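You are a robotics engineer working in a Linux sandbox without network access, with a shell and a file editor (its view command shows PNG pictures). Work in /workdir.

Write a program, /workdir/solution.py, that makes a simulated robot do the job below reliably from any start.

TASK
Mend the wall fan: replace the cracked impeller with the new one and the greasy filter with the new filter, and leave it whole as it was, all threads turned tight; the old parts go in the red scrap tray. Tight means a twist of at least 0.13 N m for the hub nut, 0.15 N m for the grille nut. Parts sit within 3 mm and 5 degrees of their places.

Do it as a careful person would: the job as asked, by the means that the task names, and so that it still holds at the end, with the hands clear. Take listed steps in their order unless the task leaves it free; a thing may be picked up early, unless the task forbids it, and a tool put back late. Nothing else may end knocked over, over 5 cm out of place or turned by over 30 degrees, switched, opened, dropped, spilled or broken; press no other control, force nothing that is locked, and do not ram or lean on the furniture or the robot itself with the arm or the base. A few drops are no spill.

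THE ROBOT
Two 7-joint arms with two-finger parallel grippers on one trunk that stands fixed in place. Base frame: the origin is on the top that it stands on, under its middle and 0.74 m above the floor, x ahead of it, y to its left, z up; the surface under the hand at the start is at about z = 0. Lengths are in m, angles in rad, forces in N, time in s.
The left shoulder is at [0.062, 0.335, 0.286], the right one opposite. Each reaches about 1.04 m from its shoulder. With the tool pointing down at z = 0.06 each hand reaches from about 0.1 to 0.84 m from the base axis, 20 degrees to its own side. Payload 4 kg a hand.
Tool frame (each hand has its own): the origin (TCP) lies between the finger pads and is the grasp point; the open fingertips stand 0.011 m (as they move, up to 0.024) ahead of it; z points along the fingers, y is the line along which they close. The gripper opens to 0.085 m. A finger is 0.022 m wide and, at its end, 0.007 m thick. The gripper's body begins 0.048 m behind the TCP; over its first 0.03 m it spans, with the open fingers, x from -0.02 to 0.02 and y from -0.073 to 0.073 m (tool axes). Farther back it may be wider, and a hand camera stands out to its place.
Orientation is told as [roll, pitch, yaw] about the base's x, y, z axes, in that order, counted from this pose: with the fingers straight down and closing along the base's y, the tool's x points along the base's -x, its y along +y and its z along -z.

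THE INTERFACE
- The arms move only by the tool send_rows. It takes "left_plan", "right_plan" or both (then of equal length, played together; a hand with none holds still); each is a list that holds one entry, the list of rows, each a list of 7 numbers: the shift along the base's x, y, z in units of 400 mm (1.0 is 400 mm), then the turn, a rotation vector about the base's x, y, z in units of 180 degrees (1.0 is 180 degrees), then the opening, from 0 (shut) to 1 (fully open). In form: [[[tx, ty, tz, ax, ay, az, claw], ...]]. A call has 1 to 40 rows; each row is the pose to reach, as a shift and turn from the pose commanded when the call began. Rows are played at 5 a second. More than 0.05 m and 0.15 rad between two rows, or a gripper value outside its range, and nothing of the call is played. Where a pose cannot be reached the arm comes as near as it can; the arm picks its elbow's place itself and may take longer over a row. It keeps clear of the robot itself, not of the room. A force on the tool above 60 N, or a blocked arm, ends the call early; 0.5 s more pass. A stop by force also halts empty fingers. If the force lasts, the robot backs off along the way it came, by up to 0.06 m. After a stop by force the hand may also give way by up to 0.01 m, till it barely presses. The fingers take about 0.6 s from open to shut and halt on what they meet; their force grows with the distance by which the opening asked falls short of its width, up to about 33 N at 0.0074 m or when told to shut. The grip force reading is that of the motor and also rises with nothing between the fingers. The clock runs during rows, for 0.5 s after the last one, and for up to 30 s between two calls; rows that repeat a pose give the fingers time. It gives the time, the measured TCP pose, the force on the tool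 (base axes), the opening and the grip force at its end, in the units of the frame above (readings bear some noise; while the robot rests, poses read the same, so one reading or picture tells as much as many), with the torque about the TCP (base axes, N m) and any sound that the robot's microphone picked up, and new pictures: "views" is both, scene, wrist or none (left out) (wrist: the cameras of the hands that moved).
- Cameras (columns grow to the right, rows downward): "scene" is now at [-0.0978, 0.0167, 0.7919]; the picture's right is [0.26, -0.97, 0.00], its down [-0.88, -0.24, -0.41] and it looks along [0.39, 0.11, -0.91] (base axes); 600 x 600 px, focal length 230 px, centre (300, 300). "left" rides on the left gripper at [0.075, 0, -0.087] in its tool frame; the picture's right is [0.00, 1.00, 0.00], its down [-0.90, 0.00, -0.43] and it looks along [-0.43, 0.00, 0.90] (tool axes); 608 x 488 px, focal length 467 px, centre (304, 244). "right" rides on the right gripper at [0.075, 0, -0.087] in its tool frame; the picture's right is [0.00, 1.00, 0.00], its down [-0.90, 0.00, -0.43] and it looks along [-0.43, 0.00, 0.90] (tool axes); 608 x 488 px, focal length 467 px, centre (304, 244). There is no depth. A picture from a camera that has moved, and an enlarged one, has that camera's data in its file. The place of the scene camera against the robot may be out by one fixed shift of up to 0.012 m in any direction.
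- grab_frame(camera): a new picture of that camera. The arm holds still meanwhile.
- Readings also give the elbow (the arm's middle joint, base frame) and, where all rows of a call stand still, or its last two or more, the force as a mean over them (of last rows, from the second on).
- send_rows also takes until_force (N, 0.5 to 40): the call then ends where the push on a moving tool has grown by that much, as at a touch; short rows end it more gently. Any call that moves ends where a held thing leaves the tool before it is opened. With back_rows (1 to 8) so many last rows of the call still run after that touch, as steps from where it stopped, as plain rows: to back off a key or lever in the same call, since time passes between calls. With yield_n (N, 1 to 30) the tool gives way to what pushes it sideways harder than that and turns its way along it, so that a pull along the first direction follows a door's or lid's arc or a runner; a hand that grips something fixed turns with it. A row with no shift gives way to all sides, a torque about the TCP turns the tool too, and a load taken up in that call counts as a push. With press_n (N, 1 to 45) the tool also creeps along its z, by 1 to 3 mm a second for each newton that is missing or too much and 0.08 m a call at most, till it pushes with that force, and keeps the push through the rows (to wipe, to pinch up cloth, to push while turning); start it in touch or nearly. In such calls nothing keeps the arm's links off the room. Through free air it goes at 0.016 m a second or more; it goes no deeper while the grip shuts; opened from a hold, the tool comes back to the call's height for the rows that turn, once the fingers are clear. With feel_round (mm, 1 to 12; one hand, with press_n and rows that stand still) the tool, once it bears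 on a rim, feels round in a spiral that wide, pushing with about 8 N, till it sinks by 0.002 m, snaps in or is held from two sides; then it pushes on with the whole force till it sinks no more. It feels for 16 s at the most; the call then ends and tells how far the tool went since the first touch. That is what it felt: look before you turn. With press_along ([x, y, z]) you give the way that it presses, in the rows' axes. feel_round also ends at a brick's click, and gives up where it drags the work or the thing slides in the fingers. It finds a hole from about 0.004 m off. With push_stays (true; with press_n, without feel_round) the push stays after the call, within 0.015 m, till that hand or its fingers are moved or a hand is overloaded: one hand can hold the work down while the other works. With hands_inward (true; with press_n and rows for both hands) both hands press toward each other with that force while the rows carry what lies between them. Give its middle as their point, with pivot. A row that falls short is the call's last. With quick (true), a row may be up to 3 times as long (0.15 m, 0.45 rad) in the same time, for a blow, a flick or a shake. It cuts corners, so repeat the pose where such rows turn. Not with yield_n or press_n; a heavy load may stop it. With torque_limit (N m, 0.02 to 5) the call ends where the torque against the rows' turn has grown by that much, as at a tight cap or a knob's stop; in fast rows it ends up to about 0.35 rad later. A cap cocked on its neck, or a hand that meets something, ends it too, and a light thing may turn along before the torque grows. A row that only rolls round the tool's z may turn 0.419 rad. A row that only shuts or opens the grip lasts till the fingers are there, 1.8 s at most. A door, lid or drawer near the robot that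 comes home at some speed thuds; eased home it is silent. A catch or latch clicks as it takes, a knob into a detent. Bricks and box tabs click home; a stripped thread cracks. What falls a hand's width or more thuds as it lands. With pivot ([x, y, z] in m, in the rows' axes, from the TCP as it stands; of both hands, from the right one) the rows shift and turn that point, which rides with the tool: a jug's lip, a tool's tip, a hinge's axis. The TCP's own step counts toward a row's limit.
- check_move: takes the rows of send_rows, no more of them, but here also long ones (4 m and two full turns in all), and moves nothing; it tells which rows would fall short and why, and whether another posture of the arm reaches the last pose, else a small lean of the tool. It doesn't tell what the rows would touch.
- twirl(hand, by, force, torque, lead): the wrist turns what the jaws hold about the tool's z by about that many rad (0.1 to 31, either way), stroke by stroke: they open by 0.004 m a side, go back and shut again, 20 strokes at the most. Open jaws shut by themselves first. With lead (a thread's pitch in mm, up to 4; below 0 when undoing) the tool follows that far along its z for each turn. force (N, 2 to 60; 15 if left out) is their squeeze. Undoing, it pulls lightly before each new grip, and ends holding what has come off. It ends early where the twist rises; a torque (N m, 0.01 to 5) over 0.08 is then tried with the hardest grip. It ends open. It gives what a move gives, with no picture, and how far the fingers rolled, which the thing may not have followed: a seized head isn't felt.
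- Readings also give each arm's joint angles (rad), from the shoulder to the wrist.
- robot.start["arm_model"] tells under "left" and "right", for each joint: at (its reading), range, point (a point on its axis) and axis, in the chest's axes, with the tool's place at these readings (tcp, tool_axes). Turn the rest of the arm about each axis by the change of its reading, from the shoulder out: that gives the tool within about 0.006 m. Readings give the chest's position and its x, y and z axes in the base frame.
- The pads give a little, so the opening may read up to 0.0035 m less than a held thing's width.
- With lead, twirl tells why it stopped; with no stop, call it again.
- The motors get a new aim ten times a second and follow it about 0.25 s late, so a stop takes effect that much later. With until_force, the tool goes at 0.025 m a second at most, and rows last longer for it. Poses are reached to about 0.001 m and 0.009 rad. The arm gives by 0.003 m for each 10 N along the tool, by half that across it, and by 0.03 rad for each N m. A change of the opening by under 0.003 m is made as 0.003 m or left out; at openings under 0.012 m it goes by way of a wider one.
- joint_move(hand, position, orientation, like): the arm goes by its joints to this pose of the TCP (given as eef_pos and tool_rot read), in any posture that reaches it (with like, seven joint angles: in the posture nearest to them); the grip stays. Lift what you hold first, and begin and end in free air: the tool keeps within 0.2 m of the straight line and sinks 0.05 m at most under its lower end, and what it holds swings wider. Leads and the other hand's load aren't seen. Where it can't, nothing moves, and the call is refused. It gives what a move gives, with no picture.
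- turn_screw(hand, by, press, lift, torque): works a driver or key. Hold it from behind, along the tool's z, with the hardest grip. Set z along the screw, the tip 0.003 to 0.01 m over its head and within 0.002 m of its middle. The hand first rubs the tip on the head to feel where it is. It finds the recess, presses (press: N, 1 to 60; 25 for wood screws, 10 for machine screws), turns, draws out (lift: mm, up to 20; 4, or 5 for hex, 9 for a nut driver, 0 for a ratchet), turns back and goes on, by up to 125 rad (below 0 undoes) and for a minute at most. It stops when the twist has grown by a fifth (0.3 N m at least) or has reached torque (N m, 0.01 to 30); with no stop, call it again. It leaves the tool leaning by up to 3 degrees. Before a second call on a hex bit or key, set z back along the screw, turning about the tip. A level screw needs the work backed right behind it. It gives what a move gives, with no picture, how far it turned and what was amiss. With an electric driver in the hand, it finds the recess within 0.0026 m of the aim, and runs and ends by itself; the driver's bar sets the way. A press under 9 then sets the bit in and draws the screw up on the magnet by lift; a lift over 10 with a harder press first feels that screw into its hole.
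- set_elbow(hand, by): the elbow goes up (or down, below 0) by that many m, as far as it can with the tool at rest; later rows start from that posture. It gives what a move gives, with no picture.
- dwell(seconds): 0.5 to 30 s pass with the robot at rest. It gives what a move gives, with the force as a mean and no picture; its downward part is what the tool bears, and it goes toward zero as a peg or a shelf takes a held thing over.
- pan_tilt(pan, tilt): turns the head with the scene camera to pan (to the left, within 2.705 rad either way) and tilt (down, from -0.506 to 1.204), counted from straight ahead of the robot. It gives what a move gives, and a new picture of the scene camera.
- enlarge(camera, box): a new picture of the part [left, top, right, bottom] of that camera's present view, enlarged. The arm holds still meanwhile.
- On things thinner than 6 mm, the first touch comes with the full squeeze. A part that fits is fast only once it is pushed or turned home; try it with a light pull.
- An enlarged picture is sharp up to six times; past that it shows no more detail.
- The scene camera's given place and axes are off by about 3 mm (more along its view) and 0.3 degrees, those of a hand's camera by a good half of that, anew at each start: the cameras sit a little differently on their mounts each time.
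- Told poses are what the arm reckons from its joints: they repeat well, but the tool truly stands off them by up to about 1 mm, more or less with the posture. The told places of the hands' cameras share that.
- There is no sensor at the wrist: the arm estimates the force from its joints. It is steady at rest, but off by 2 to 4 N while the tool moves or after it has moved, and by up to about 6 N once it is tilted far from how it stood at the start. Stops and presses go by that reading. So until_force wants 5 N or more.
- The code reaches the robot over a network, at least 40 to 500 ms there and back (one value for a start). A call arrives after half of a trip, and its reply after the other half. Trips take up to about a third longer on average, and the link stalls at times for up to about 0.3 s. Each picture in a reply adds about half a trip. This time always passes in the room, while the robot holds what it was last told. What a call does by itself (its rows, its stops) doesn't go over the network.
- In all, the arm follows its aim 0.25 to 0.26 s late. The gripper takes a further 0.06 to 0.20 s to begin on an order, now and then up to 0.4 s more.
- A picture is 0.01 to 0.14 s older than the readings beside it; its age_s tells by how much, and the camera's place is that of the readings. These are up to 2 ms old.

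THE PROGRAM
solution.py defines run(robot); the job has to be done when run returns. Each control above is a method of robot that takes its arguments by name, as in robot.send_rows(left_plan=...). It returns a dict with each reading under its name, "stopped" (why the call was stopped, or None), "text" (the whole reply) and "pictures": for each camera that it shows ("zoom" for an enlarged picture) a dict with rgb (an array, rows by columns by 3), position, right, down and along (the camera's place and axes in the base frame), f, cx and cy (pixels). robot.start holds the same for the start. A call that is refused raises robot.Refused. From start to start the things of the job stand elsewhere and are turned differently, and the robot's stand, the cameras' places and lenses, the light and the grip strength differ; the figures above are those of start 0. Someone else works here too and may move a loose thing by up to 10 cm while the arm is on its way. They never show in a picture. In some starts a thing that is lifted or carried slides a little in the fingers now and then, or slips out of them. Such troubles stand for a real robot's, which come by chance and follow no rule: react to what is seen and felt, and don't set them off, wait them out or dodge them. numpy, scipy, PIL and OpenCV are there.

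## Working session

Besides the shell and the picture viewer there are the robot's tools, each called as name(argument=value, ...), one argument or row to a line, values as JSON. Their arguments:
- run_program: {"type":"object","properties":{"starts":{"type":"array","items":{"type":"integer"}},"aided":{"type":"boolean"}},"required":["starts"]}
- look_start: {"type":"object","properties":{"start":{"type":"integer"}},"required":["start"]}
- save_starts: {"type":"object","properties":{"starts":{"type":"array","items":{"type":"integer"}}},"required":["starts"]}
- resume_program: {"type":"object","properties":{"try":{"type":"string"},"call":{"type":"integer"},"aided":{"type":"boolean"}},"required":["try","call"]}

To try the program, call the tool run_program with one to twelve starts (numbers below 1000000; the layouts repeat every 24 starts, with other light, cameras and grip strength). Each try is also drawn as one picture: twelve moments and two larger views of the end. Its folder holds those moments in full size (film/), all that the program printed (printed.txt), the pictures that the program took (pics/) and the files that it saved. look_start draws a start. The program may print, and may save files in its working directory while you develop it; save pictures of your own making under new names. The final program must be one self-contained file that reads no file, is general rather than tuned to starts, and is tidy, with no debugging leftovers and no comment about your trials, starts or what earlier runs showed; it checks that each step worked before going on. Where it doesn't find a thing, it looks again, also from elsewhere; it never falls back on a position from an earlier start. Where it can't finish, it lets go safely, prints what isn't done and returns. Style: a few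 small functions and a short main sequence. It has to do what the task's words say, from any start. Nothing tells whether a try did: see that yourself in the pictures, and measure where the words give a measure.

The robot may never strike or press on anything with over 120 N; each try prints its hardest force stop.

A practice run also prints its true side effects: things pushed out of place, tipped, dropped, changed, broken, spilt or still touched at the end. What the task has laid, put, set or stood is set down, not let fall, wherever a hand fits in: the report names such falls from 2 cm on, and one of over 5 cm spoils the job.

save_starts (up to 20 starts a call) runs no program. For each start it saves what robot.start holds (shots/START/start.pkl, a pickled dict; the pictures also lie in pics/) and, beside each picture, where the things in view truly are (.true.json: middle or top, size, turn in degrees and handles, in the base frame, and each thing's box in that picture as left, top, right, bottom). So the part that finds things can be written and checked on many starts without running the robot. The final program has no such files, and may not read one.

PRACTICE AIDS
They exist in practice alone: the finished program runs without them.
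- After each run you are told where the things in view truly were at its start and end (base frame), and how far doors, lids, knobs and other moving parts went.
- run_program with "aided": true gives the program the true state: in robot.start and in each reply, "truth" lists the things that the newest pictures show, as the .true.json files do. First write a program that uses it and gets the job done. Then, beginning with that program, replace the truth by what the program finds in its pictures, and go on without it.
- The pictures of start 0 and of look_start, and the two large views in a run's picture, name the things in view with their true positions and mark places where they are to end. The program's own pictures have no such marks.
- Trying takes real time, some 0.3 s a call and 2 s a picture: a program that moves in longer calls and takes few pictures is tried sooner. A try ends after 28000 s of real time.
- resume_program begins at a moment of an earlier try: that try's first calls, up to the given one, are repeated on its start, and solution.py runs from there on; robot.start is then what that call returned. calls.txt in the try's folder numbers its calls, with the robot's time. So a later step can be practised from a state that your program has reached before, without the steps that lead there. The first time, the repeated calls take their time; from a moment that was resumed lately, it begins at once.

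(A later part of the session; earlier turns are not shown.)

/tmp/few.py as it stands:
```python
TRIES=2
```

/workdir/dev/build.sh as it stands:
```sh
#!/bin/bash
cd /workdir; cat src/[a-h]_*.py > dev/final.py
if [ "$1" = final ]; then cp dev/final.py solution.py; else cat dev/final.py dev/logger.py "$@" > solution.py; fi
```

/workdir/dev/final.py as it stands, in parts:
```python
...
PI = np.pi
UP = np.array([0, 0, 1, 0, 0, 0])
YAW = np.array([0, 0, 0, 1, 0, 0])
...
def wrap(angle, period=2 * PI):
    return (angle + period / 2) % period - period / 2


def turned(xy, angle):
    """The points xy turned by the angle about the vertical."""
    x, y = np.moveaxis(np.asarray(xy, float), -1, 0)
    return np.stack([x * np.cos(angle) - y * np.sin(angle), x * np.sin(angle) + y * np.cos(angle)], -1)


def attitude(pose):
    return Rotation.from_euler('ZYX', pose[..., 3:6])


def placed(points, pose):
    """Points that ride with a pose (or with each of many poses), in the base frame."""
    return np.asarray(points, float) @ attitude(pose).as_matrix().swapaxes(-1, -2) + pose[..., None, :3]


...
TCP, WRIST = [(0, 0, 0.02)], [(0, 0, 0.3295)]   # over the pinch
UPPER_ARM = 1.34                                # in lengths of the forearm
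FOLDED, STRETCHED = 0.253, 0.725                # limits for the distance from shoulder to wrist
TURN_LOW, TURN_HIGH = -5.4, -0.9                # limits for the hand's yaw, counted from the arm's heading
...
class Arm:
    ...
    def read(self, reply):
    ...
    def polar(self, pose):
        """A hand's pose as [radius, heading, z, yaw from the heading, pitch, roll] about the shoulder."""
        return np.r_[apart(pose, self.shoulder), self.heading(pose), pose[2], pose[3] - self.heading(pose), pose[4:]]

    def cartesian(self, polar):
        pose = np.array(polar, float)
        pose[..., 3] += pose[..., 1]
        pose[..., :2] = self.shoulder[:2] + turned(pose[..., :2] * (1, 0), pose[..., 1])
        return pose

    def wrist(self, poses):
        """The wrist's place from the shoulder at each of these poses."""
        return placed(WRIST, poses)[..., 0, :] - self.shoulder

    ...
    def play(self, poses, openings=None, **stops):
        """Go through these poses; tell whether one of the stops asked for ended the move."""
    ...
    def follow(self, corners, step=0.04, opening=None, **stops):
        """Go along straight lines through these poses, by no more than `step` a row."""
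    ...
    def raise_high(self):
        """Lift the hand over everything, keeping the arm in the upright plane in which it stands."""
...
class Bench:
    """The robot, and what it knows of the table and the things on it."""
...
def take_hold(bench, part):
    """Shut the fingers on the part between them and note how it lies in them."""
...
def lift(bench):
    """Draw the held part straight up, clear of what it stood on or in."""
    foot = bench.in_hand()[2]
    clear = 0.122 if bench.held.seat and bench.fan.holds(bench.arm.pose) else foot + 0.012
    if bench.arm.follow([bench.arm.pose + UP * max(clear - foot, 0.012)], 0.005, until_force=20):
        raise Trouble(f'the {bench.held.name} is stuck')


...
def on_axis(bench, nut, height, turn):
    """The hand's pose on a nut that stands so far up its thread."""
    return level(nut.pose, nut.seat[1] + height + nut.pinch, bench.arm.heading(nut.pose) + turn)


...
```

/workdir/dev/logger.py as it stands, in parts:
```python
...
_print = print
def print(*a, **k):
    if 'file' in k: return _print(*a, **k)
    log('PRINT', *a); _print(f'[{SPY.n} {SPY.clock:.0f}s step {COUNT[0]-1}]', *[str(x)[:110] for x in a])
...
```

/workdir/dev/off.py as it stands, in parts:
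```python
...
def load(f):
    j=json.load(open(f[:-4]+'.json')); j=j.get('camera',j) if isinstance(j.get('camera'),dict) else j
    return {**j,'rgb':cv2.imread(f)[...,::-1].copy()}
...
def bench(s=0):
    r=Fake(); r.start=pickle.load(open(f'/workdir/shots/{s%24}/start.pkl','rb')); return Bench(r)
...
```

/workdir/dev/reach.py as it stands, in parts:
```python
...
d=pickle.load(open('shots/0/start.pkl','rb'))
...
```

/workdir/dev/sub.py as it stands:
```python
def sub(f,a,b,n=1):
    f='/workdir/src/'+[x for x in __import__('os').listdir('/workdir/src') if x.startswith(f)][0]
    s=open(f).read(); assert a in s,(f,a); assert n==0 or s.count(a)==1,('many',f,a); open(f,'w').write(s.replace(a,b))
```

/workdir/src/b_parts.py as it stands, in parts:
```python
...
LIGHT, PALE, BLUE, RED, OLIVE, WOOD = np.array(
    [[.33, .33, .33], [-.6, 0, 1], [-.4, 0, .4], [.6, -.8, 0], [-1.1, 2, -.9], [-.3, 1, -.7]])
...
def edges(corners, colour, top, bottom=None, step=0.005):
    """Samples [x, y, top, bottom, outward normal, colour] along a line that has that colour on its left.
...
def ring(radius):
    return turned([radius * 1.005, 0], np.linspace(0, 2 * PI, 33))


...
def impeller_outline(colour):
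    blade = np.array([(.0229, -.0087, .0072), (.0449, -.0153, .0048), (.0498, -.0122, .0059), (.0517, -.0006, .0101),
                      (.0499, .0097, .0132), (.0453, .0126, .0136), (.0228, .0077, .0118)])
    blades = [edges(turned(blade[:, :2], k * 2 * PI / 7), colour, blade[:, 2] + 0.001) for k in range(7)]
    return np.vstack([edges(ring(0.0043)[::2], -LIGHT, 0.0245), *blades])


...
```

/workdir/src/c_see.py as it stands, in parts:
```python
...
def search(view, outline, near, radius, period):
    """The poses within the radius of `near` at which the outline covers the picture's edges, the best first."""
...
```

```bash
cd /workdir; python3 - <<'E'
import sys; sys.path.insert(0,'dev')
from sub import sub
sub('b','''    blades = [edges(turned(blade[:, :2], k * 2 * PI / 7), colour, blade[:, 2] + 0.001) for k in range(7)]
    return np.vstack([edges(ring(0.0043)[::2], -LIGHT, 0.0245), *blades])
''','''    blades = [edges(turned(blade[:, :2], k * 2 * PI / 7), colour, blade[:, 2] + 0.001) for k in range(7)]
    return np.vstack(blades + [edges(ring(0.0043)[::2], -LIGHT, 0.0245)] * with_bore)
''')
sub('b','def impeller_outline(colour):','def impeller_outline(colour, with_bore):')
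sub('b','impeller_outline(colour), 2 * PI / 7','impeller_outline(colour, not fitted), 2 * PI / 7')
sub('d','''        return (span > FOLDED - 1e-6) & (span < STRETCHED) & off_body.all(-1)
''','''        off_pole = (poses[..., 1] > 0.03) | (self.heading(poses) > -1.44)
        return (span > FOLDED - 1e-6) & (span < STRETCHED) & off_body.all(-1) & off_pole
''')
sub('d','''    def straighten(self):
        """Bring the elbow back into the arm's upright plane; it lags behind as the hand goes round the shoulder."""
        if abs(self.joints[2]) > 0.35:
            (x, y, z), bend = self.wrist(self.pose), self.joints[3]
            heading, tilt = np.arctan2(y, x), np.arctan2(np.hypot(x, y), z) - np.arctan2(np.sin(bend), UPPER_ARM + np.cos(bend))
            like = [-heading, tilt, 0, bend, 0, PI - tilt - bend, heading - PI - self.pose[3]]
            self.read(self.robot.joint_move(hand=self.side, position=placed(TCP, self.pose)[0].tolist(),
                                            orientation=wrap(self.pose[:2:-1]).tolist(), like=np.array(like).tolist()))
''','''    def roll_to(self, turn, opening=None):
        """Turn the upright hand on the spot until it has this yaw from the arm's heading."""
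        by = turn - self.polar(self.pose)[3]
        if abs(by) > 0.05:
            self.play(self.pose + np.linspace(0, by, int(abs(by) / 0.39) + 2)[:, None] * YAW, opening)

    def straighten(self):
        """Bring the elbow back into the arm's upright plane; it lags behind as the hand goes round the shoulder."""
        if abs(self.joints[2]) > 0.35:
            (x, y, z), bend = self.wrist(self.pose), self.joints[3]
            heading, tilt = np.arctan2(y, x), np.arctan2(np.hypot(x, y), z) - np.arctan2(np.sin(bend), UPPER_ARM + np.cos(bend))
            like = [-heading, tilt, 0, bend, 0, PI - tilt - bend, heading - PI - self.pose[3]]
            self.read(self.robot.joint_move(hand=self.side, position=placed(TCP, self.pose)[0].tolist(),
                                            orientation=wrap(self.pose[:2:-1]).tolist(), like=np.array(like).tolist()))
''')
sub('h','''    start = on_axis(bench, nut, height, TURN_LOW if way > 0 else TURN_HIGH)
    if abs(start[3] - arm.pose[3]) > 0.05:
        arm.play(arm.pose + share * YAW * (start[3] - arm.pose[3]), nut.width + 0.012)
    arm.follow([start])
''','''    turn = TURN_LOW if way > 0 else TURN_HIGH
    arm.roll_to(turn, nut.width + 0.012)
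    arm.follow([on_axis(bench, nut, height, turn)])
''')
sub('h','''    take_hold(bench, nut)
    lift(bench)
''','''    take_hold(bench, nut)
    lift(bench)
    bench.arm.roll_to(-PI)
''')
sub('h','''        bench.arm.follow([bench.arm.pose + UP * 0.05], 0.02)
''','''        bench.arm.follow([bench.arm.pose + UP * 0.05], 0.02)
        bench.arm.roll_to(-PI)
''')
sub('g','''    arm.follow([arm.pose + UP * max(0.16 - arm.pose[2], 0.02)])
''','''    arm.follow([arm.pose + UP * max(0.17 - arm.pose[2], 0.02)])
    if not TURN_LOW - 0.3 < arm.polar(arm.pose)[3] < TURN_HIGH + 0.3:
        arm.roll_to(-PI)
    arm.straighten()
''')
sub('g','''    bench.arm.follow([bench.arm.pose + UP * max(0.33 - bench.arm.pose[2], 0)] if bench.table is None else [bench.arm.pose])
    travel''','''    if bench.table is None:
        bench.arm.follow([bench.arm.pose + UP * max(0.33 - bench.arm.pose[2], 0)])
    travel''')
E
dev/build.sh; python3 dev/ev.py 023_start0 023_start6 023_start20 --impel;  python3 dev/t_survey.py 0 1 2 3 5 6 8 13 15 20 22; time python3 dev/mock.py $(seq 0 23) | cut -c1-200
```

```text
cracked impeller far fan         n 24 q [0.79 0.83 0.95] err [-1.2 -0.2  2. ] sd [0.9 0.7 0.5] tilt 0.000 worst 023_start0 214
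0 eaflet [-5 -3] q1.00 | ousing [-4 -3] q0.92 | p tray [-7 -4] q0.89 | filter [-6 -1] q1.00 | peller [-7 -2] q0.99 table [0.3  0.14 0.  ] [0.353 0.692] 4.3
1 eaflet [12 -3] q0.98 | ousing [10 -2] q0.94 | p tray [10 -4] q1.00 | filter [8 0] q1.00 | peller [ 8 -2] q0.99 table [0.32 0.15 0.  ] [0.358 0.695] 5.9
2 eaflet [-4  4] q0.94 | ousing [1 7] q0.94 | p tray [-4  3] q1.00 | filter [-2  7] q1.00 | peller [-3  8] q0.98 table [0.39 0.25 0.79] [0.695 0.355] 5.1
3 eaflet [11 -4] q0.99 | ousing [ 9 -3] q0.93 | p tray [ 7 -6] q0.99 | filter [ 7 -2] q1.00 | peller [ 6 -6] q1.00 table [0.32 0.14 0.  ] [0.355 0.69 ] 4.8
5 eaflet [ 0 -5] q0.97 | ousing [ 2 -4] q0.96 | p tray [-1 -6] q0.91 | filter [ 0 -4] q1.00 | peller [ 1 -4] q1.00 table [0.39 0.24 0.79] [0.695 0.355] 5.0
6 eaflet [ 2 -7] q0.96 | ousing [ 1 -7] q0.99 | p tray [-3 -9] q0.94 | filter [ 1 -7] q1.00 | peller [  1 -11] q1.00 table [0.32 0.16 0.79] [0.692 0.355] 5.0
8 eaflet [-2  8] q0.88 | ousing [-3  7] q0.96 | p tray [-6  7] q0.86 | filter [-3  8] q1.00 | peller [-4  8] q0.99 table [0.3  0.26 0.  ] [0.355 0.695] 5.3
13 eaflet [2 2] q0.96 | ousing [3 2] q0.98 | p tray [-2 -3] q0.97 | filter [2 5] q1.00 | peller [1 2] q1.00 table [0.39 0.24 0.79] [0.685 0.355] 6.2
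15 eaflet [-12  -7] q0.95 | ousing [-10  -5] q0.98 | p tray [-11  -7] q0.97 | filter [-11  -6] q1.00 | peller [-11  -5] q0.98 table [0.38 0.23 0.79] [0.695 0.36 ] 5.5
20 eaflet [-9 -1] q1.00 | ousing [-9  0] q1.00 | p tray [-9 -1] q0.99 | filter [-12   0] q1.00 | peller [-10  -1] q0.99 table [0.3  0.15 0.  ] [0.36  0.695] 5.0
22 eaflet [ 1 -6] q0.94 | ousing [ 2 -2] q0.97 | p tray [ 2 -4] q1.00 | filter [-3 -2] q1.00 | peller [-1 -2] q0.99 table [0.31 0.05 1.57] [0.693 0.358] 4.2
start 0 The fan is mended.
   calls 413 t 872 cpu 9 moved [ 0.14  0.17  0.   -1.57  0.    0.  ]
start 1 The fan is mended.
   calls 411 t 866 cpu 8 moved [ 0.11  0.16  0.   -1.62  0.    0.  ]
start 2 The fan is mended.
   calls 410 t 864 cpu 9 moved [ 0.29  0.48  0.   -2.2   0.    0.  ]
start 3 The fan is mended.
   calls 414 t 885 cpu 8 moved [ 0.14  0.16  0.   -1.68  0.    0.  ]
start 4 The fan is mended.
   calls 413 t 865 cpu 8 moved [ 0.13  0.15  0.   -1.71  0.    0.  ]
start 5 The fan is mended.
   calls 422 t 877 cpu 9 moved [ 0.29  0.34  0.   -2.84  0.    0.  ]
start 6 The fan is mended.
   calls 426 t 893 cpu 9 moved [ 0.26  0.21  0.   -2.97  0.    0.  ]
start 7 Trouble: there is no way to grip the new filter
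Trouble: there is no way to grip the new filter
Trouble: there is no way to grip the new filter
Trouble: there is no way to grip the new filter
Trouble: there is no way to grip the new filter
Trouble: there is no way to grip the new filter
Not done: fit the new filter; fit the grille; tighten the first grille nut; tighten the second grille nut; put the fan back
   calls 305 t 607 cpu 12 moved [ 0.3   0.22  0.   -2.48  0.    0.  ]
start 8 Trouble: there is no way to grip the new filter
Trouble: there is no way to grip the new filter
Trouble: there is no way to grip the new filter
Trouble: there is no way to grip the new filter
Trouble: there is no way to grip the new filter
Trouble: there is no way to grip the new filter
Not done: fit the new filter; fit the grille; tighten the first grille nut; tighten the second grille nut; put the fan back
   calls 291 t 601 cpu 9 moved [ 0.27  0.28  0.   -1.13  0.    0.  ]
start 9 The fan is mended.
   calls 413 t 886 cpu 9 moved [ 0.27  0.26  0.   -1.24  0.    0.  ]
start 10 The fan is mended.
   calls 421 t 867 cpu 12 moved [ 0.29  0.32  0.   -1.99  0.    0.  ]
start 11 The fan is mended.
   calls 391 t 848 cpu 10 moved False
start 12 The fan is mended.
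   calls 419 t 870 cpu 11 moved [ 0.28  0.36  0.   -2.08  0.    0.  ]
start 13 Trouble: there is no way to grip the new filter
Trouble: there is no way to grip the new filter
Trouble: there is no way to grip the new filter
Trouble: there is no way to grip the new filter
Trouble: there is no way to grip the new filter
Trouble: there is no way to grip the new filter
Not done: fit the new filter; fit the grille; tighten the first grille nut; tighten the second grille nut; put the fan back
   calls 286 t 585 cpu 9 moved [ 0.25  0.4   0.   -2.3   0.    0.  ]
start 14 The fan is mended.
   calls 420 t 865 cpu 12 moved [ 0.25  0.41  0.   -2.04  0.    0.  ]
start 15 The fan is mended.
   calls 404 t 860 cpu 11 moved [ 0.3   0.29  0.   -1.66  0.    0.  ]
start 16 The fan is mended.
   calls 410 t 878 cpu 8 moved [ 0.17  0.15  0.   -2.09  0.    0.  ]
start 17 The fan is mended.
   calls 415 t 876 cpu 8 moved [ 0.16  0.07  0.   -1.57  0.    0.  ]
start 18 The fan is mended.
   calls 407 t 866 cpu 8 moved [ 0.28  0.37  0.   -2.64  0.    0.  ]
start 19 The fan is mended.
   calls 420 t 862 cpu 10 moved [ 0.3   0.35  0.   -2.29  0.    0.  ]
start 20 Trouble: there is no way to grip the new impeller
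Trouble: there is no way to grip the new impeller
Trouble: there is no way to grip the new impeller
Trouble: there is no way to grip the new impeller
Trouble: there is no way to grip the new impeller
Trouble: there is no way to grip the new impeller
Not done: fit the new impeller; tighten the hub nut; fit the new filter; fit the grille; tighten the first grille nut; tighten the second grille nut; put the fan back
   calls 234 t 459 cpu 5 moved [ 0.17  0.15  0.   -1.03  0.    0.  ]
start 21 The fan is mended.
   calls 408 t 864 cpu 8 moved [ 0.15  0.17  0.   -1.54  0.    0.  ]
start 22 The fan is mended.
   calls 413 t 880 cpu 10 moved [ 0.06  0.17  0.   -1.47  0.    0.  ]
start 23 The fan is mended.
   calls 411 t 875 cpu 8 moved [ 0.24  0.26  0.   -1.82  0.    0.  ]
real	3m42.434s
user	3m38.242s
sys	0m1.108s
```

```bash
cd /workdir; python3 - <<'E'
import json,numpy as np
for s in range(24):
    tr={t['name']:t for t in json.load(open(f'shots/{s}/pics/000_scene.true.json'))['things'] if 'centre' in t}
    for n in ('new filter','new impeller'):
        if n in tr:
            c=np.array(tr[n]['centre'][:2]); d=c-(0.062,0.335); h=np.arctan2(d[1],d[0])
            if h<-1.25: print(s,n,c,round(h,2),round(np.hypot(*d),2))
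E
sed -n 1,200p dev/reach.py | head -60
```

```text
1 new filter [ 0.218 -0.251] -1.31 0.61
4 new filter [ 0.269 -0.321] -1.27 0.69
4 new impeller [ 0.223 -0.151] -1.25 0.51
5 new filter [ 0.198 -0.076] -1.25 0.43
5 new impeller [0.099 0.145] -1.38 0.19
6 new filter [ 0.123 -0.135] -1.44 0.47
6 new impeller [-0.093  0.104] -2.16 0.28
7 new filter [ 0.101 -0.13 ] -1.49 0.47
7 new impeller [0.081 0.121] -1.48 0.21
8 new filter [ 0.114 -0.093] -1.45 0.43
8 new impeller [0.129 0.068] -1.32 0.28
9 new filter [ 0.191 -0.143] -1.31 0.5
10 new filter [ 0.174 -0.132] -1.34 0.48
11 new filter [ 0.213 -0.13 ] -1.26 0.49
11 new impeller [0.094 0.193] -1.35 0.15
12 new filter [0.167 0.014] -1.25 0.34
13 new filter [ 0.107 -0.097] -1.47 0.43
14 new filter [ 0.155 -0.034] -1.32 0.38
15 new filter [0.079 0.143] -1.48 0.19
15 new impeller [ 0.162 -0.027] -1.3 0.38
16 new filter [ 0.23  -0.244] -1.29 0.6
18 new filter [ 0.131 -0.061] -1.4 0.4
19 new filter [ 0.138 -0.107] -1.4 0.45
20 new impeller [ 0.052 -0.127] -1.59 0.46
21 new filter [ 0.203 -0.236] -1.33 0.59
22 new filter [ 0.191 -0.226] -1.34 0.58
22 new impeller [ 0.184 -0.033] -1.25 0.39
23 new filter [ 0.12  -0.122] -1.44 0.46
import json,pickle,numpy as np
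SL=np.array([0.06,0.33]);SR=np.array([0.06,-0.33])
for s in range(24):
    t=json.load(open(f'shots/{s}/pics/000_scene.true.json'))['things']
    out=[]
    for x in t:
        if 'centre' in x and x['name'] not in('greasy filter','fan grille','leaflet'):
            c=np.array(x['centre'][:2])
            out.append(f"{x['name'].split()[-1][:4]} L{np.linalg.norm(c-SL):.3f} R{np.linalg.norm(c-SR):.3f}")
    print(s,' | '.join(out))
d=pickle.load(open('shots/0/start.pkl','rb'))
for k in('left','right'):
    m=d['arm_model'][k]; P=np.array(m['point']); print(np.linalg.norm(np.diff(P,axis=0),axis=1), np.linalg.norm(P[3]-P[1]),np.linalg.norm(P[5]-P[3]),np.linalg.norm(P[5]-np.array(m['tcp'])))
```

```bash
cd /workdir; ls runs/023_start20 runs/023_start20/film; grep -h "meet the robot\|out of reach" runs/0*/log.txt | sed 's/.*send_//' | cut -c1-330 | awk '{k=$2$3$4; if(!(k in s)){s[k]=1; print}}' | head -20
```

```text
runs/023_start20:
calls.txt
film
film.png
frames.pkl
log.txt
pics
printed.txt
solution.py
state0.pkl
state1.pkl
state2.pkl
state3.pkl
state4.pkl
state5.pkl
state6.pkl
state7.pkl
state8.pkl
state9.pkl

runs/023_start20/film:
00_0s.png
01_26s.png
02_51s.png
03_90s.png
04_119s.png
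05_158s.png
06_215s.png
07_275s.png
08_354s.png
09_495s.png
10_626s.png
11_755s.png
 left_=31 (78.9 453.9 212.2 | -1.709 -0.028 0.000) f [-0.7, 1.0, 0.0] tz 0.22 w 0.0623 el [-0.12  0.26  0.66] left hand out of reach, approached as far as the arm can: row 9 (row 9: the arm would meet the robot's body; short by 0.021 m and 0.087 rad)
 left_=23 (161.1 310.0 211.4 | 2.921 -0.101 -0.002) f [-0.6, 0.5, 0.1] tz 0.28 w 0.0623 el [-0.08  0.32  0.68] left hand out of reach, approached as far as the arm can: row 14 (row 14: the arm would meet the robot's body; short by 0.012 m and 0.105 rad)
 left_=13 (257.9 110.2 79.9 | -2.056 -0.009 0.000) f [-2.1, -4.6, -6.3] tz -0.16 w 0.0259 el [0.36 0.34 0.58] left hand out of reach, approached as far as the arm can: row 13 (row 13: joint 1, 7 at its end (1 is at the shoulder); short by 0.001 m and 0.314 rad)
 left_=13 (258.4 110.2 78.9 | -2.041 -0.010 -0.002) f [-2.9, -2.5, -3.9] tz -0.11 w 0.0257 el [0.36 0.34 0.58] left hand out of reach, approached as far as the arm can: row 13 (row 13: joint 1, 7 at its end (1 is at the shoulder); short by 0.001 m and 0.297 rad)
[ 151  386.9] . set_e hand=left by=0.3 (310.1 167.2 299.8 | 2.546 0.002 0.002) f [-0.3, -0.9, -0.5] tz -0.15 w 0.0703 el [ 2.28  0.14  1.91  1.92 -0.14  1.28  0.27] left hand out of reach, approached as far as the arm can: row 1
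[ 167  439.9] . set_e hand=left by=0.3 (224.3 588.0 169.6 | -2.145 -0.002 -0.007) f [-1.5, 0.9, -1.1] tz 0.0 w 0.0703 el [-0.95  0.19  0.06  2.15 -0.01  0.8   0.02] left hand out of reach, approached as far as the arm can: row 1
[ 176  471.2] . set_e hand=left by=0.3 (181.3 520.3 219.8 | -2.142 0.003 -0.004) f [-0.4, -1.2, -0.6] tz -0.06 w 0.0703 el [-0.9  -0.09  0.1   2.25  0.01  0.97 -0.01] left hand out of reach, approached as far as the arm can: row 1
 left_=35 (181.4 -84.6 166.0 | -0.611 -0.003 -0.003) f [-1.7, 0.7, -3.1] tz -0.02 w 0.0269 el [ 2.07  0.75  1.3   1.81 -0.78  1.21 -3.06] left hand out of reach, approached as far as the arm can: row 7 (row 7: the arm would meet the robot's body; short by 0.01 m and 0.0 rad)
 left_=8 (-300.0 -106.6 279.8 | 0.888 0.004 0.005) f [-0.8, 0.0, 0.4] tz -0.17 w 0.0705 el [ 1.81  1.14 -1.76  1.01  1.28  1.94 -0.66] left hand out of reach, approached as far as the arm can: row 6 (row 6: the arm would meet the robot's body; short by 0.012 m and 0.017 rad)
 left_=1 (-299.9 -106.5 282.4 | 0.888 0.004 0.005) f [-0.8, 0.1, 0.3] tz -0.28 w 0.0824 el [ 1.81  1.13 -1.76  1.    1.28  1.95 -0.65] left hand out of reach, approached as far as the arm can: row 1 (row 1: the arm would meet the robot's body; short by 0.017 m and 0.0 rad)
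 left_=8 (-299.1 -105.3 280.5 | 0.885 0.000 0.000) f [0.1, -0.4, 1.7] tz -0.02 w 0.0705 el [ 1.81  1.15 -1.78  1.01  1.3   1.96 -0.66] left hand out of reach, approached as far as the arm can: row 6 (row 6: the arm would meet the robot's body; short by 0.012 m and 0.017 rad)
 left_=1 (-299.1 -105.5 280.9 | 0.885 0.000 0.002) f [0.2, -0.2, 1.6] tz 0.0 w 0.0824 el [ 1.81  1.15 -1.78  1.    1.3   1.96 -0.66] left hand out of reach, approached as far as the arm can: row 1 (row 1: the arm would meet the robot's body; short by 0.019 m and 0.0 rad)
```

View /workdir/runs/023_start20/film/09_495s.png

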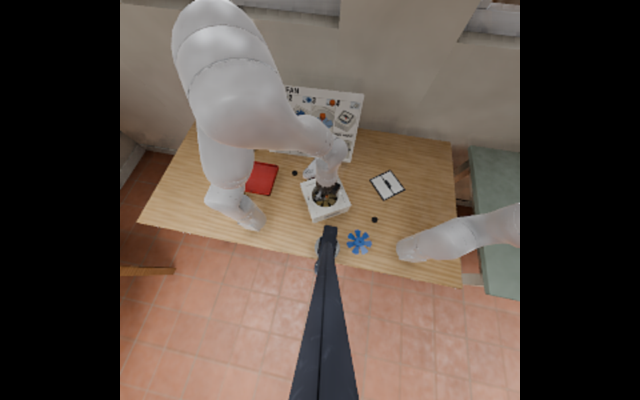

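```bash
cd /workdir; ls runs/018_start* runs/017_start20 | head -40; grep -n "new impeller" runs/018_start7/log.txt runs/019_start20/log.txt | head -8 | cut -c1-200
```

```text
runs/017_start20:
calls.txt
film
film.png
log.pkl
pics
printed.txt
solution.py

runs/018_start0:
calls.txt
film
film.png
log.txt
pics
printed.txt
solution.py
state0.pkl
state1.pkl
state2.pkl

runs/018_start22:
calls.txt
film
film.png
log.txt
pics
printed.txt
solution.py
state0.pkl
state1.pkl
state2.pkl

runs/018_start5:
calls.txt
film
film.png
log.txt
pics
printed.txt
runs/018_start7/log.txt:11:[   4    8.1] < spot new impeller z0.000 r0.650 [1.0, 0.35, 0.28, 0.27] (76.9 122.3 -1.3 | 0.203 0.000 0.000) ERR (-4.1 1.3 -1.3) yaw 13.9 tilt 0 0.3s
runs/019_start20/log.txt:11:[   4    8.2] < spot new impeller z0.000 r0.650 [0.99, 0.35, 0.23, 0.24] (41.7 -127.9 -0.6 | 0.265 0.000 0.000) ERR (-10.3 -0.9 -0.6) yaw 0.6 tilt 0 0.4s
runs/019_start20/log.txt:510:[ 295  445.4] PRINT Not done: take off the first grille nut; take off the second grille nut; take off the grille; scrap the greasy filter; take off the hub nut; scrap the 
```

```bash
cd /workdir; cat > /tmp/probe.py <<'E'

def run(robot):
    b = Bench(robot); arm = b.arm
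    b.other_arm.raise_high()
    arm.follow([arm.pose + UP * (0.36 - arm.pose[2])])
    p = arm.polar(arm.pose)
    for h in np.linspace(p[1], -1.3, 4)[1:]:
        arm.follow([arm.cartesian([0.36, h, 0.36, -PI, 0, 0])]); arm.straighten()
    for z in (0.02, 0.12, 0.26):
        out = []
        for r in (0.27, 0.33, 0.4, 0.47, 0.55, 0.65):
            hs = np.arange(-1.3, -2.4, -0.03)
            poses = [arm.cartesian([r, h, z, -PI, 0, 0]) for h in hs]
            rows = [[*(placed(TCP, pose) - placed(TCP, arm.pose))[0] / 0.4, *(attitude(pose) * attitude(arm.pose).inv()).as_rotvec() / PI, 0.8] for pose in poses]
            t = robot.check_move(left_plan=[np.array(rows).tolist()])['text']
            import re
            m = re.search(r'rows? (\d+)', t)
            out.append(f"r{r}:{hs[int(m[1]) - 1]:.2f}" if m and 'short' in t else f'r{r}:ok')
            if z == 0.02 and r == 0.47: _print(t[:300])
        _print(z, ' '.join(out))
E
dev/build.sh /tmp/probe.py
```

```text
(no output)
```

run_program(
  starts=[20],
  aided=true,
)

```text
start 20: the program ran to its end; ended at 20 s after 24 calls; force stops 0; side effects: none; picture: runs/024_start20/film.png
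truly, at the start (base frame, m): fan housing middle [0.167, 0.147, 0.055], turned -59.0 degrees; new impeller middle [0.052, -0.127, 0.012], turned 66.0 degrees; new filter middle [0.346, -0.229, 0.011], turned 38.0 degrees; fan grille middle [0.167, 0.147, 0.097], turned -59.0 degrees; grille nut middle [0.128, 0.211, 0.107], turned -59.0 degrees; grille nut middle [0.206, 0.084, 0.107], turned -59.0 degrees; greasy filter middle [0.167, 0.147, 0.083], turned -59.0 degrees; red scrap tray top [0.26, 0.44, 0.004], turned -90.0 degrees; leaflet middle [0.525, 0.171, 0.133], turned -88.0 degrees; red scrap tray middle [0.26, 0.44, 0.013], turned -90.0 degrees
truly, at the end (base frame, m): fan housing middle [0.167, 0.147, 0.055], turned -59.0 degrees; new impeller middle [0.052, -0.127, 0.012], turned 66.0 degrees; new filter middle [0.346, -0.229, 0.011], turned 38.0 degrees; fan grille middle [0.167, 0.147, 0.097], turned -59.0 degrees; grille nut middle [0.128, 0.211, 0.107], turned -59.0 degrees; grille nut middle [0.206, 0.084, 0.107], turned -59.0 degrees; greasy filter middle [0.167, 0.147, 0.083], turned -59.0 degrees; red scrap tray top [0.26, 0.44, 0.004], turned -90.0 degrees
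left hand would fall short: row 30 (row 30: the arm would meet the robot's body; short by 0.005 m and 0.017 rad; another posture of the arm reaches the last pose)
0.02 r0.27:-1.63 r0.33:-1.45 r0.4:-1.60 r0.47:-2.17 r0.55:-1.48 r0.65:-1.39
0.12 r0.27:-1.72 r0.33:-1.54 r0.4:-1.75 r0.47:-2.14 r0.55:-1.48 r0.65:-1.39
0.26 r0.27:-1.87 r0.33:-1.66 r0.4:-1.84 r0.47:-2.11 r0.55:-2.20 r0.65:-1.39
```

```bash
cd /workdir; sed -i 's/self.heading(poses) > -1.44/self.heading(poses) > -1.8/' src/d_arm.py; echo "TRIES=3" > /tmp/few.py; dev/build.sh /tmp/few.py; python3 dev/mock.py 7 8 13 20 | cut -c1-200
```

```text
start 7 The fan is mended.
   calls 409 t 861 cpu 10 moved [ 0.3   0.22  0.   -2.48  0.    0.  ]
start 8 The fan is mended.
   calls 410 t 874 cpu 8 moved [ 0.27  0.28  0.   -1.13  0.    0.  ]
start 13 The fan is mended.
   calls 409 t 861 cpu 8 moved [ 0.25  0.4   0.   -2.3   0.    0.  ]
start 20 The fan is mended.
   calls 410 t 857 cpu 8 moved [ 0.17  0.15  0.   -1.03  0.    0.  ]
```

run_program(
  starts=[0,6,15,20,22,7],
  aided=true,
)

```text
start 0: the program ran to its end; ended at 847 s after 382 calls; force stops 0; side effects: none; picture: runs/025_start0/film.png
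truly, at the start (base frame, m): fan housing middle [0.141, 0.17, 0.055], turned -90.0 degrees; new impeller middle [0.252, -0.064, 0.012], turned -11.0 degrees; new filter middle [0.376, -0.226, 0.011], turned 70.0 degrees; fan grille middle [0.141, 0.17, 0.097], turned -90.0 degrees; grille nut middle [0.141, 0.244, 0.107], turned -90.0 degrees; grille nut middle [0.14, 0.096, 0.107], turned -90.0 degrees; greasy filter middle [0.141, 0.17, 0.083], turned -90.0 degrees; red scrap tray top [0.26, 0.44, 0.004], turned -90.0 degrees; red scrap tray middle [0.26, 0.44, 0.013], turned -90.0 degrees; leaflet middle [0.545, 0.185, 0.133], turned -89.0 degrees
truly, at the end (base frame, m): fan housing middle [0.258, 0.112, 0.055], turned -90.0 degrees; new impeller middle [0.252, -0.064, 0.012], turned -11.0 degrees; new filter middle [0.376, -0.226, 0.011], turned 70.0 degrees; fan grille middle [0.482, 0.676, 0.018], turned 0.0 degrees; hub nut middle [0.142, -0.146, 0.009], turned 111.0 degrees; grille nut middle [0.403, 0.517, 0.008], turned 108.0 degrees; grille nut middle [0.362, -0.065, 0.008], turned -116.0 degrees; cracked impeller middle [0.258, 0.111, 0.04], turned -90.0 degrees; greasy filter middle [0.26, 0.503, 0.015], turned 0.0 degrees; red scrap tray top [0.26, 0.44, 0.004], turned -90.0 degrees
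[264 651s step 8] Trouble: the fingers did not get round the cracked impeller
[319 741s step 8] Trouble: the fingers did not get round the cracked impeller
[374 830s step 8] Trouble: the fingers did not get round the cracked impeller
[382 847s step 9] Not done: scrap the cracked impeller; fit the new impeller; tighten the hub nut; fit the new filter; fit the g

start 6: the program ran to its end; ended at 1003 s after 371 calls; force stops 0; side effects: none; picture: runs/025_start6/film.png
truly, at the start (base frame, m): fan housing middle [0.263, 0.208, 0.055], turned -170.0 degrees; new impeller middle [-0.093, 0.104, 0.012], turned 46.0 degrees; new filter middle [0.123, -0.135, 0.011], turned 30.0 degrees; fan grille middle [0.263, 0.208, 0.097], turned -170.0 degrees; grille nut middle [0.336, 0.221, 0.107], turned -170.0 degrees; grille nut middle [0.19, 0.195, 0.107], turned -170.0 degrees; greasy filter middle [0.263, 0.208, 0.083], turned -170.0 degrees; red scrap tray top [0.495, 0.41, 0.004], turned -135.0 degrees; leaflet middle [0.468, 0.023, 0.133], turned -127.0 degrees; red scrap tray middle [0.495, 0.41, 0.013], turned -135.0 degrees
truly, at the end (base frame, m): fan housing middle [0.286, 0.2, 0.055], turned -145.0 degrees; new impeller middle [0.285, 0.2, 0.04], turned 134.0 degrees; new filter middle [0.139, -0.145, 0.011], turned 45.0 degrees; fan grille middle [0.66, 0.296, 0.018], turned -135.0 degrees; hub nut middle [0.286, 0.2, 0.061], turned -64.0 degrees; grille nut middle [0.18, 0.015, 0.008], turned -56.0 degrees; grille nut middle [0.3, 0.455, 0.008], turned 70.0 degrees; cracked impeller middle [0.54, 0.452, 0.016], turned -76.0 degrees; greasy filter middle [0.45, 0.364, 0.015], turned -135.0 degrees; red scrap tray top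 [0.495, 0.41, 0.004], turned -135.0 degrees
[242 673s step 9] Trouble: stopped in row 3 (left hand): the held thing left the tool; the commanded pose is now the measured on
[317 901s step 11] Trouble: the fan is not where it was
[336 933s step 11] Trouble: the fan is not where it was
[355 966s step 11] Trouble: the fan is not where it was
[371 1003s step 12] Not done: fit the new filter; fit the grille; tighten the first grille nut; tighten the second grille nut; put

start 15: the program ran to its end; ended at 738 s after 300 calls; force stops 0; side effects: none; picture: runs/025_start15/film.png
truly, at the start (base frame, m): fan housing middle [0.301, 0.288, 0.055], turned -95.0 degrees; new impeller middle [0.162, -0.027, 0.012], turned -98.0 degrees; new filter middle [0.079, 0.143, 0.011], turned 70.0 degrees; fan grille middle [0.301, 0.288, 0.097], turned -95.0 degrees; grille nut middle [0.308, 0.362, 0.107], turned -95.0 degrees; grille nut middle [0.295, 0.214, 0.107], turned -95.0 degrees; greasy filter middle [0.301, 0.288, 0.083], turned -95.0 degrees; red scrap tray top [0.566, 0.481, 0.004], turned -135.0 degrees; leaflet middle [0.574, 0.13, 0.133], turned -146.0 degrees; red scrap tray middle [0.566, 0.481, 0.013], turned -135.0 degrees
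truly, at the end (base frame, m): fan housing middle [0.314, 0.279, 0.055], turned -98.0 degrees; new impeller middle [0.314, 0.278, 0.04], turned -40.0 degrees; new filter middle [0.079, 0.143, 0.011], turned 70.0 degrees; fan grille middle [0.3, -0.145, 0.018], turned -135.0 degrees; hub nut middle [0.314, 0.279, 0.061], turned -94.0 degrees; grille nut middle [0.221, 0.095, 0.008], turned -20.0 degrees; grille nut middle [0.32, 0.496, 0.008], turned 97.0 degrees; cracked impeller middle [0.61, 0.525, 0.016], turned -43.0 degrees; greasy filter middle [0.521, 0.436, 0.015], turned -45.0 degrees; red scrap tray top [0.566, 0.481, 0.004], turned -135.0 degrees
[289 720s step 11] Trouble: there is no way to grip the new filter
[291 723s step 11] Trouble: there is no way to grip the new filter
[293 725s step 11] Trouble: there is no way to grip the new filter
[300 738s step 12] Not done: fit the new filter; fit the grille; tighten the first grille nut; tighten the second grille nut; put

start 20: the program ran to its end; ended at 842 s after 401 calls; force stops 0; side effects: none; picture: runs/025_start20/film.png
truly, at the start (base frame, m): fan housing middle [0.167, 0.147, 0.055], turned -59.0 degrees; new impeller middle [0.052, -0.127, 0.012], turned 66.0 degrees; new filter middle [0.346, -0.229, 0.011], turned 38.0 degrees; fan grille middle [0.167, 0.147, 0.097], turned -59.0 degrees; grille nut middle [0.128, 0.211, 0.107], turned -59.0 degrees; grille nut middle [0.206, 0.084, 0.107], turned -59.0 degrees; greasy filter middle [0.167, 0.147, 0.083], turned -59.0 degrees; red scrap tray top [0.26, 0.44, 0.004], turned -90.0 degrees; leaflet middle [0.525, 0.171, 0.133], turned -88.0 degrees; red scrap tray middle [0.26, 0.44, 0.013], turned -90.0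 degrees
truly, at the end (base frame, m): fan housing middle [0.211, 0.05, 0.055], turned -58.0 degrees; new impeller middle [0.052, -0.127, 0.012], turned 66.0 degrees; new filter middle [0.346, -0.229, 0.011], turned 38.0 degrees; fan grille middle [0.481, 0.537, 0.018], turned 0.0 degrees; hub nut middle [0.26, -0.125, 0.009], turned 171.0 degrees; grille nut middle [0.16, -0.185, 0.008], turned -120.0 degrees; grille nut middle [0.34, -0.064, 0.008], turned -99.0 degrees; cracked impeller middle [0.211, 0.049, 0.04], turned -58.0 degrees; greasy filter middle [0.258, 0.505, 0.015], turned 90.0 degrees; red scrap tray top [0.26, 0.44, 0.004], turned -90.0 degrees
[156 379s step 6] Trouble: stopped in row 7 (left hand): the held thing left the tool; the commanded pose is now the measured on
[282 658s step 8] Trouble: the fingers did not get round the cracked impeller
[337 740s step 8] Trouble: the fingers did not get round the cracked impeller
[393 825s step 8] Trouble: the fingers did not get round the cracked impeller
[401 842s step 9] Not done: scrap the cracked impeller; fit the new impeller; tighten the hub nut; fit the new filter; fit the g

start 22: the program ran to its end; ended at 937 s after 355 calls; force stops 0; side effects: none; picture: runs/025_start22/film.png
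truly, at the start (base frame, m): fan housing middle [0.065, 0.166, 0.055], turned -84.0 degrees; new impeller middle [0.184, -0.033, 0.012], turned -148.0 degrees; new filter middle [0.191, -0.226, 0.011], turned -171.0 degrees; fan grille middle [0.065, 0.166, 0.097], turned -84.0 degrees; grille nut middle [0.058, 0.24, 0.107], turned -84.0 degrees; grille nut middle [0.072, 0.093, 0.107], turned -84.0 degrees; greasy filter middle [0.065, 0.166, 0.083], turned -84.0 degrees; red scrap tray top [0.26, 0.34, 0.004], turned -90.0 degrees; leaflet middle [0.511, -0.001, 0.133], turned -98.0 degrees; red scrap tray middle [0.26, 0.34, 0.013], turned -90.0 degrees
truly, at the end (base frame, m): fan housing middle [0.466, 0.377, 0.055], turned -83.0 degrees; new impeller middle [0.465, 0.376, 0.04], turned -70.0 degrees; new filter middle [0.261, -0.025, 0.011], turned -180.0 degrees; fan grille middle [0.462, 0.614, 0.018], turned 0.0 degrees; hub nut middle [0.466, 0.377, 0.061], turned -55.0 degrees; grille nut middle [0.283, 0.555, 0.008], turned -102.0 degrees; grille nut middle [0.303, 0.114, 0.008], turned -170.0 degrees; cracked impeller middle [0.268, 0.4, 0.016], turned 159.0 degrees; greasy filter middle [0.259, 0.27, 0.015], turned -180.0 degrees; red scrap tray top [0.26, 0.334, 0.004], turned -90.0 degrees
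[295 842s step 11] Trouble: the fan is not where it was
[317 874s step 11] Trouble: the fan is not where it was
[342 912s step 11] Trouble: the fan is not where it was
[355 937s step 12] Not done: fit the new filter; fit the grille; tighten the first grille nut; tighten the second grille nut; put

start 7: the program ran to its end; ended at 903 s after 378 calls; force stops 0; side effects: none; picture: runs/025_start7/film.png
truly, at the start (base frame, m): fan housing middle [0.304, 0.225, 0.055], turned -142.0 degrees; new impeller middle [0.081, 0.121, 0.012], turned 62.0 degrees; new filter middle [0.101, -0.13, 0.011], turned 150.0 degrees; fan grille middle [0.304, 0.225, 0.097], turned -142.0 degrees; grille nut middle [0.363, 0.271, 0.107], turned -142.0 degrees; grille nut middle [0.246, 0.18, 0.107], turned -142.0 degrees; greasy filter middle [0.304, 0.225, 0.083], turned -142.0 degrees; red scrap tray top [0.495, 0.41, 0.004], turned -135.0 degrees; leaflet middle [0.508, 0.092, 0.133], turned -142.0 degrees; red scrap tray middle [0.495, 0.41, 0.013], turned -135.0 degrees
truly, at the end (base frame, m): fan housing middle [0.298, 0.215, 0.055], turned -145.0 degrees; new impeller middle [0.298, 0.216, 0.04], turned 78.0 degrees; new filter middle [0.161, -0.084, 0.011], turned 135.0 degrees; fan grille middle [0.322, 0.556, 0.018], turned -135.0 degrees; hub nut middle [0.298, 0.215, 0.061], turned -121.0 degrees; grille nut middle [0.241, -0.145, 0.008], turned -60.0 degrees; grille nut middle [0.182, 0.055, 0.008], turned 79.0 degrees; cracked impeller middle [0.54, 0.454, 0.016], turned -80.0 degrees; greasy filter middle [0.45, 0.364, 0.015], turned -135.0 degrees; red scrap tray top [0.495, 0.41, 0.004], turned -135.0 degrees
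[320 809s step 11] Trouble: the fan is not where it was
[342 842s step 11] Trouble: the fan is not where it was
[364 875s step 11] Trouble: the fan is not where it was
[378 903s step 12] Not done: fit the new filter; fit the grille; tighten the first grille nut; tighten the second grille nut; put
```

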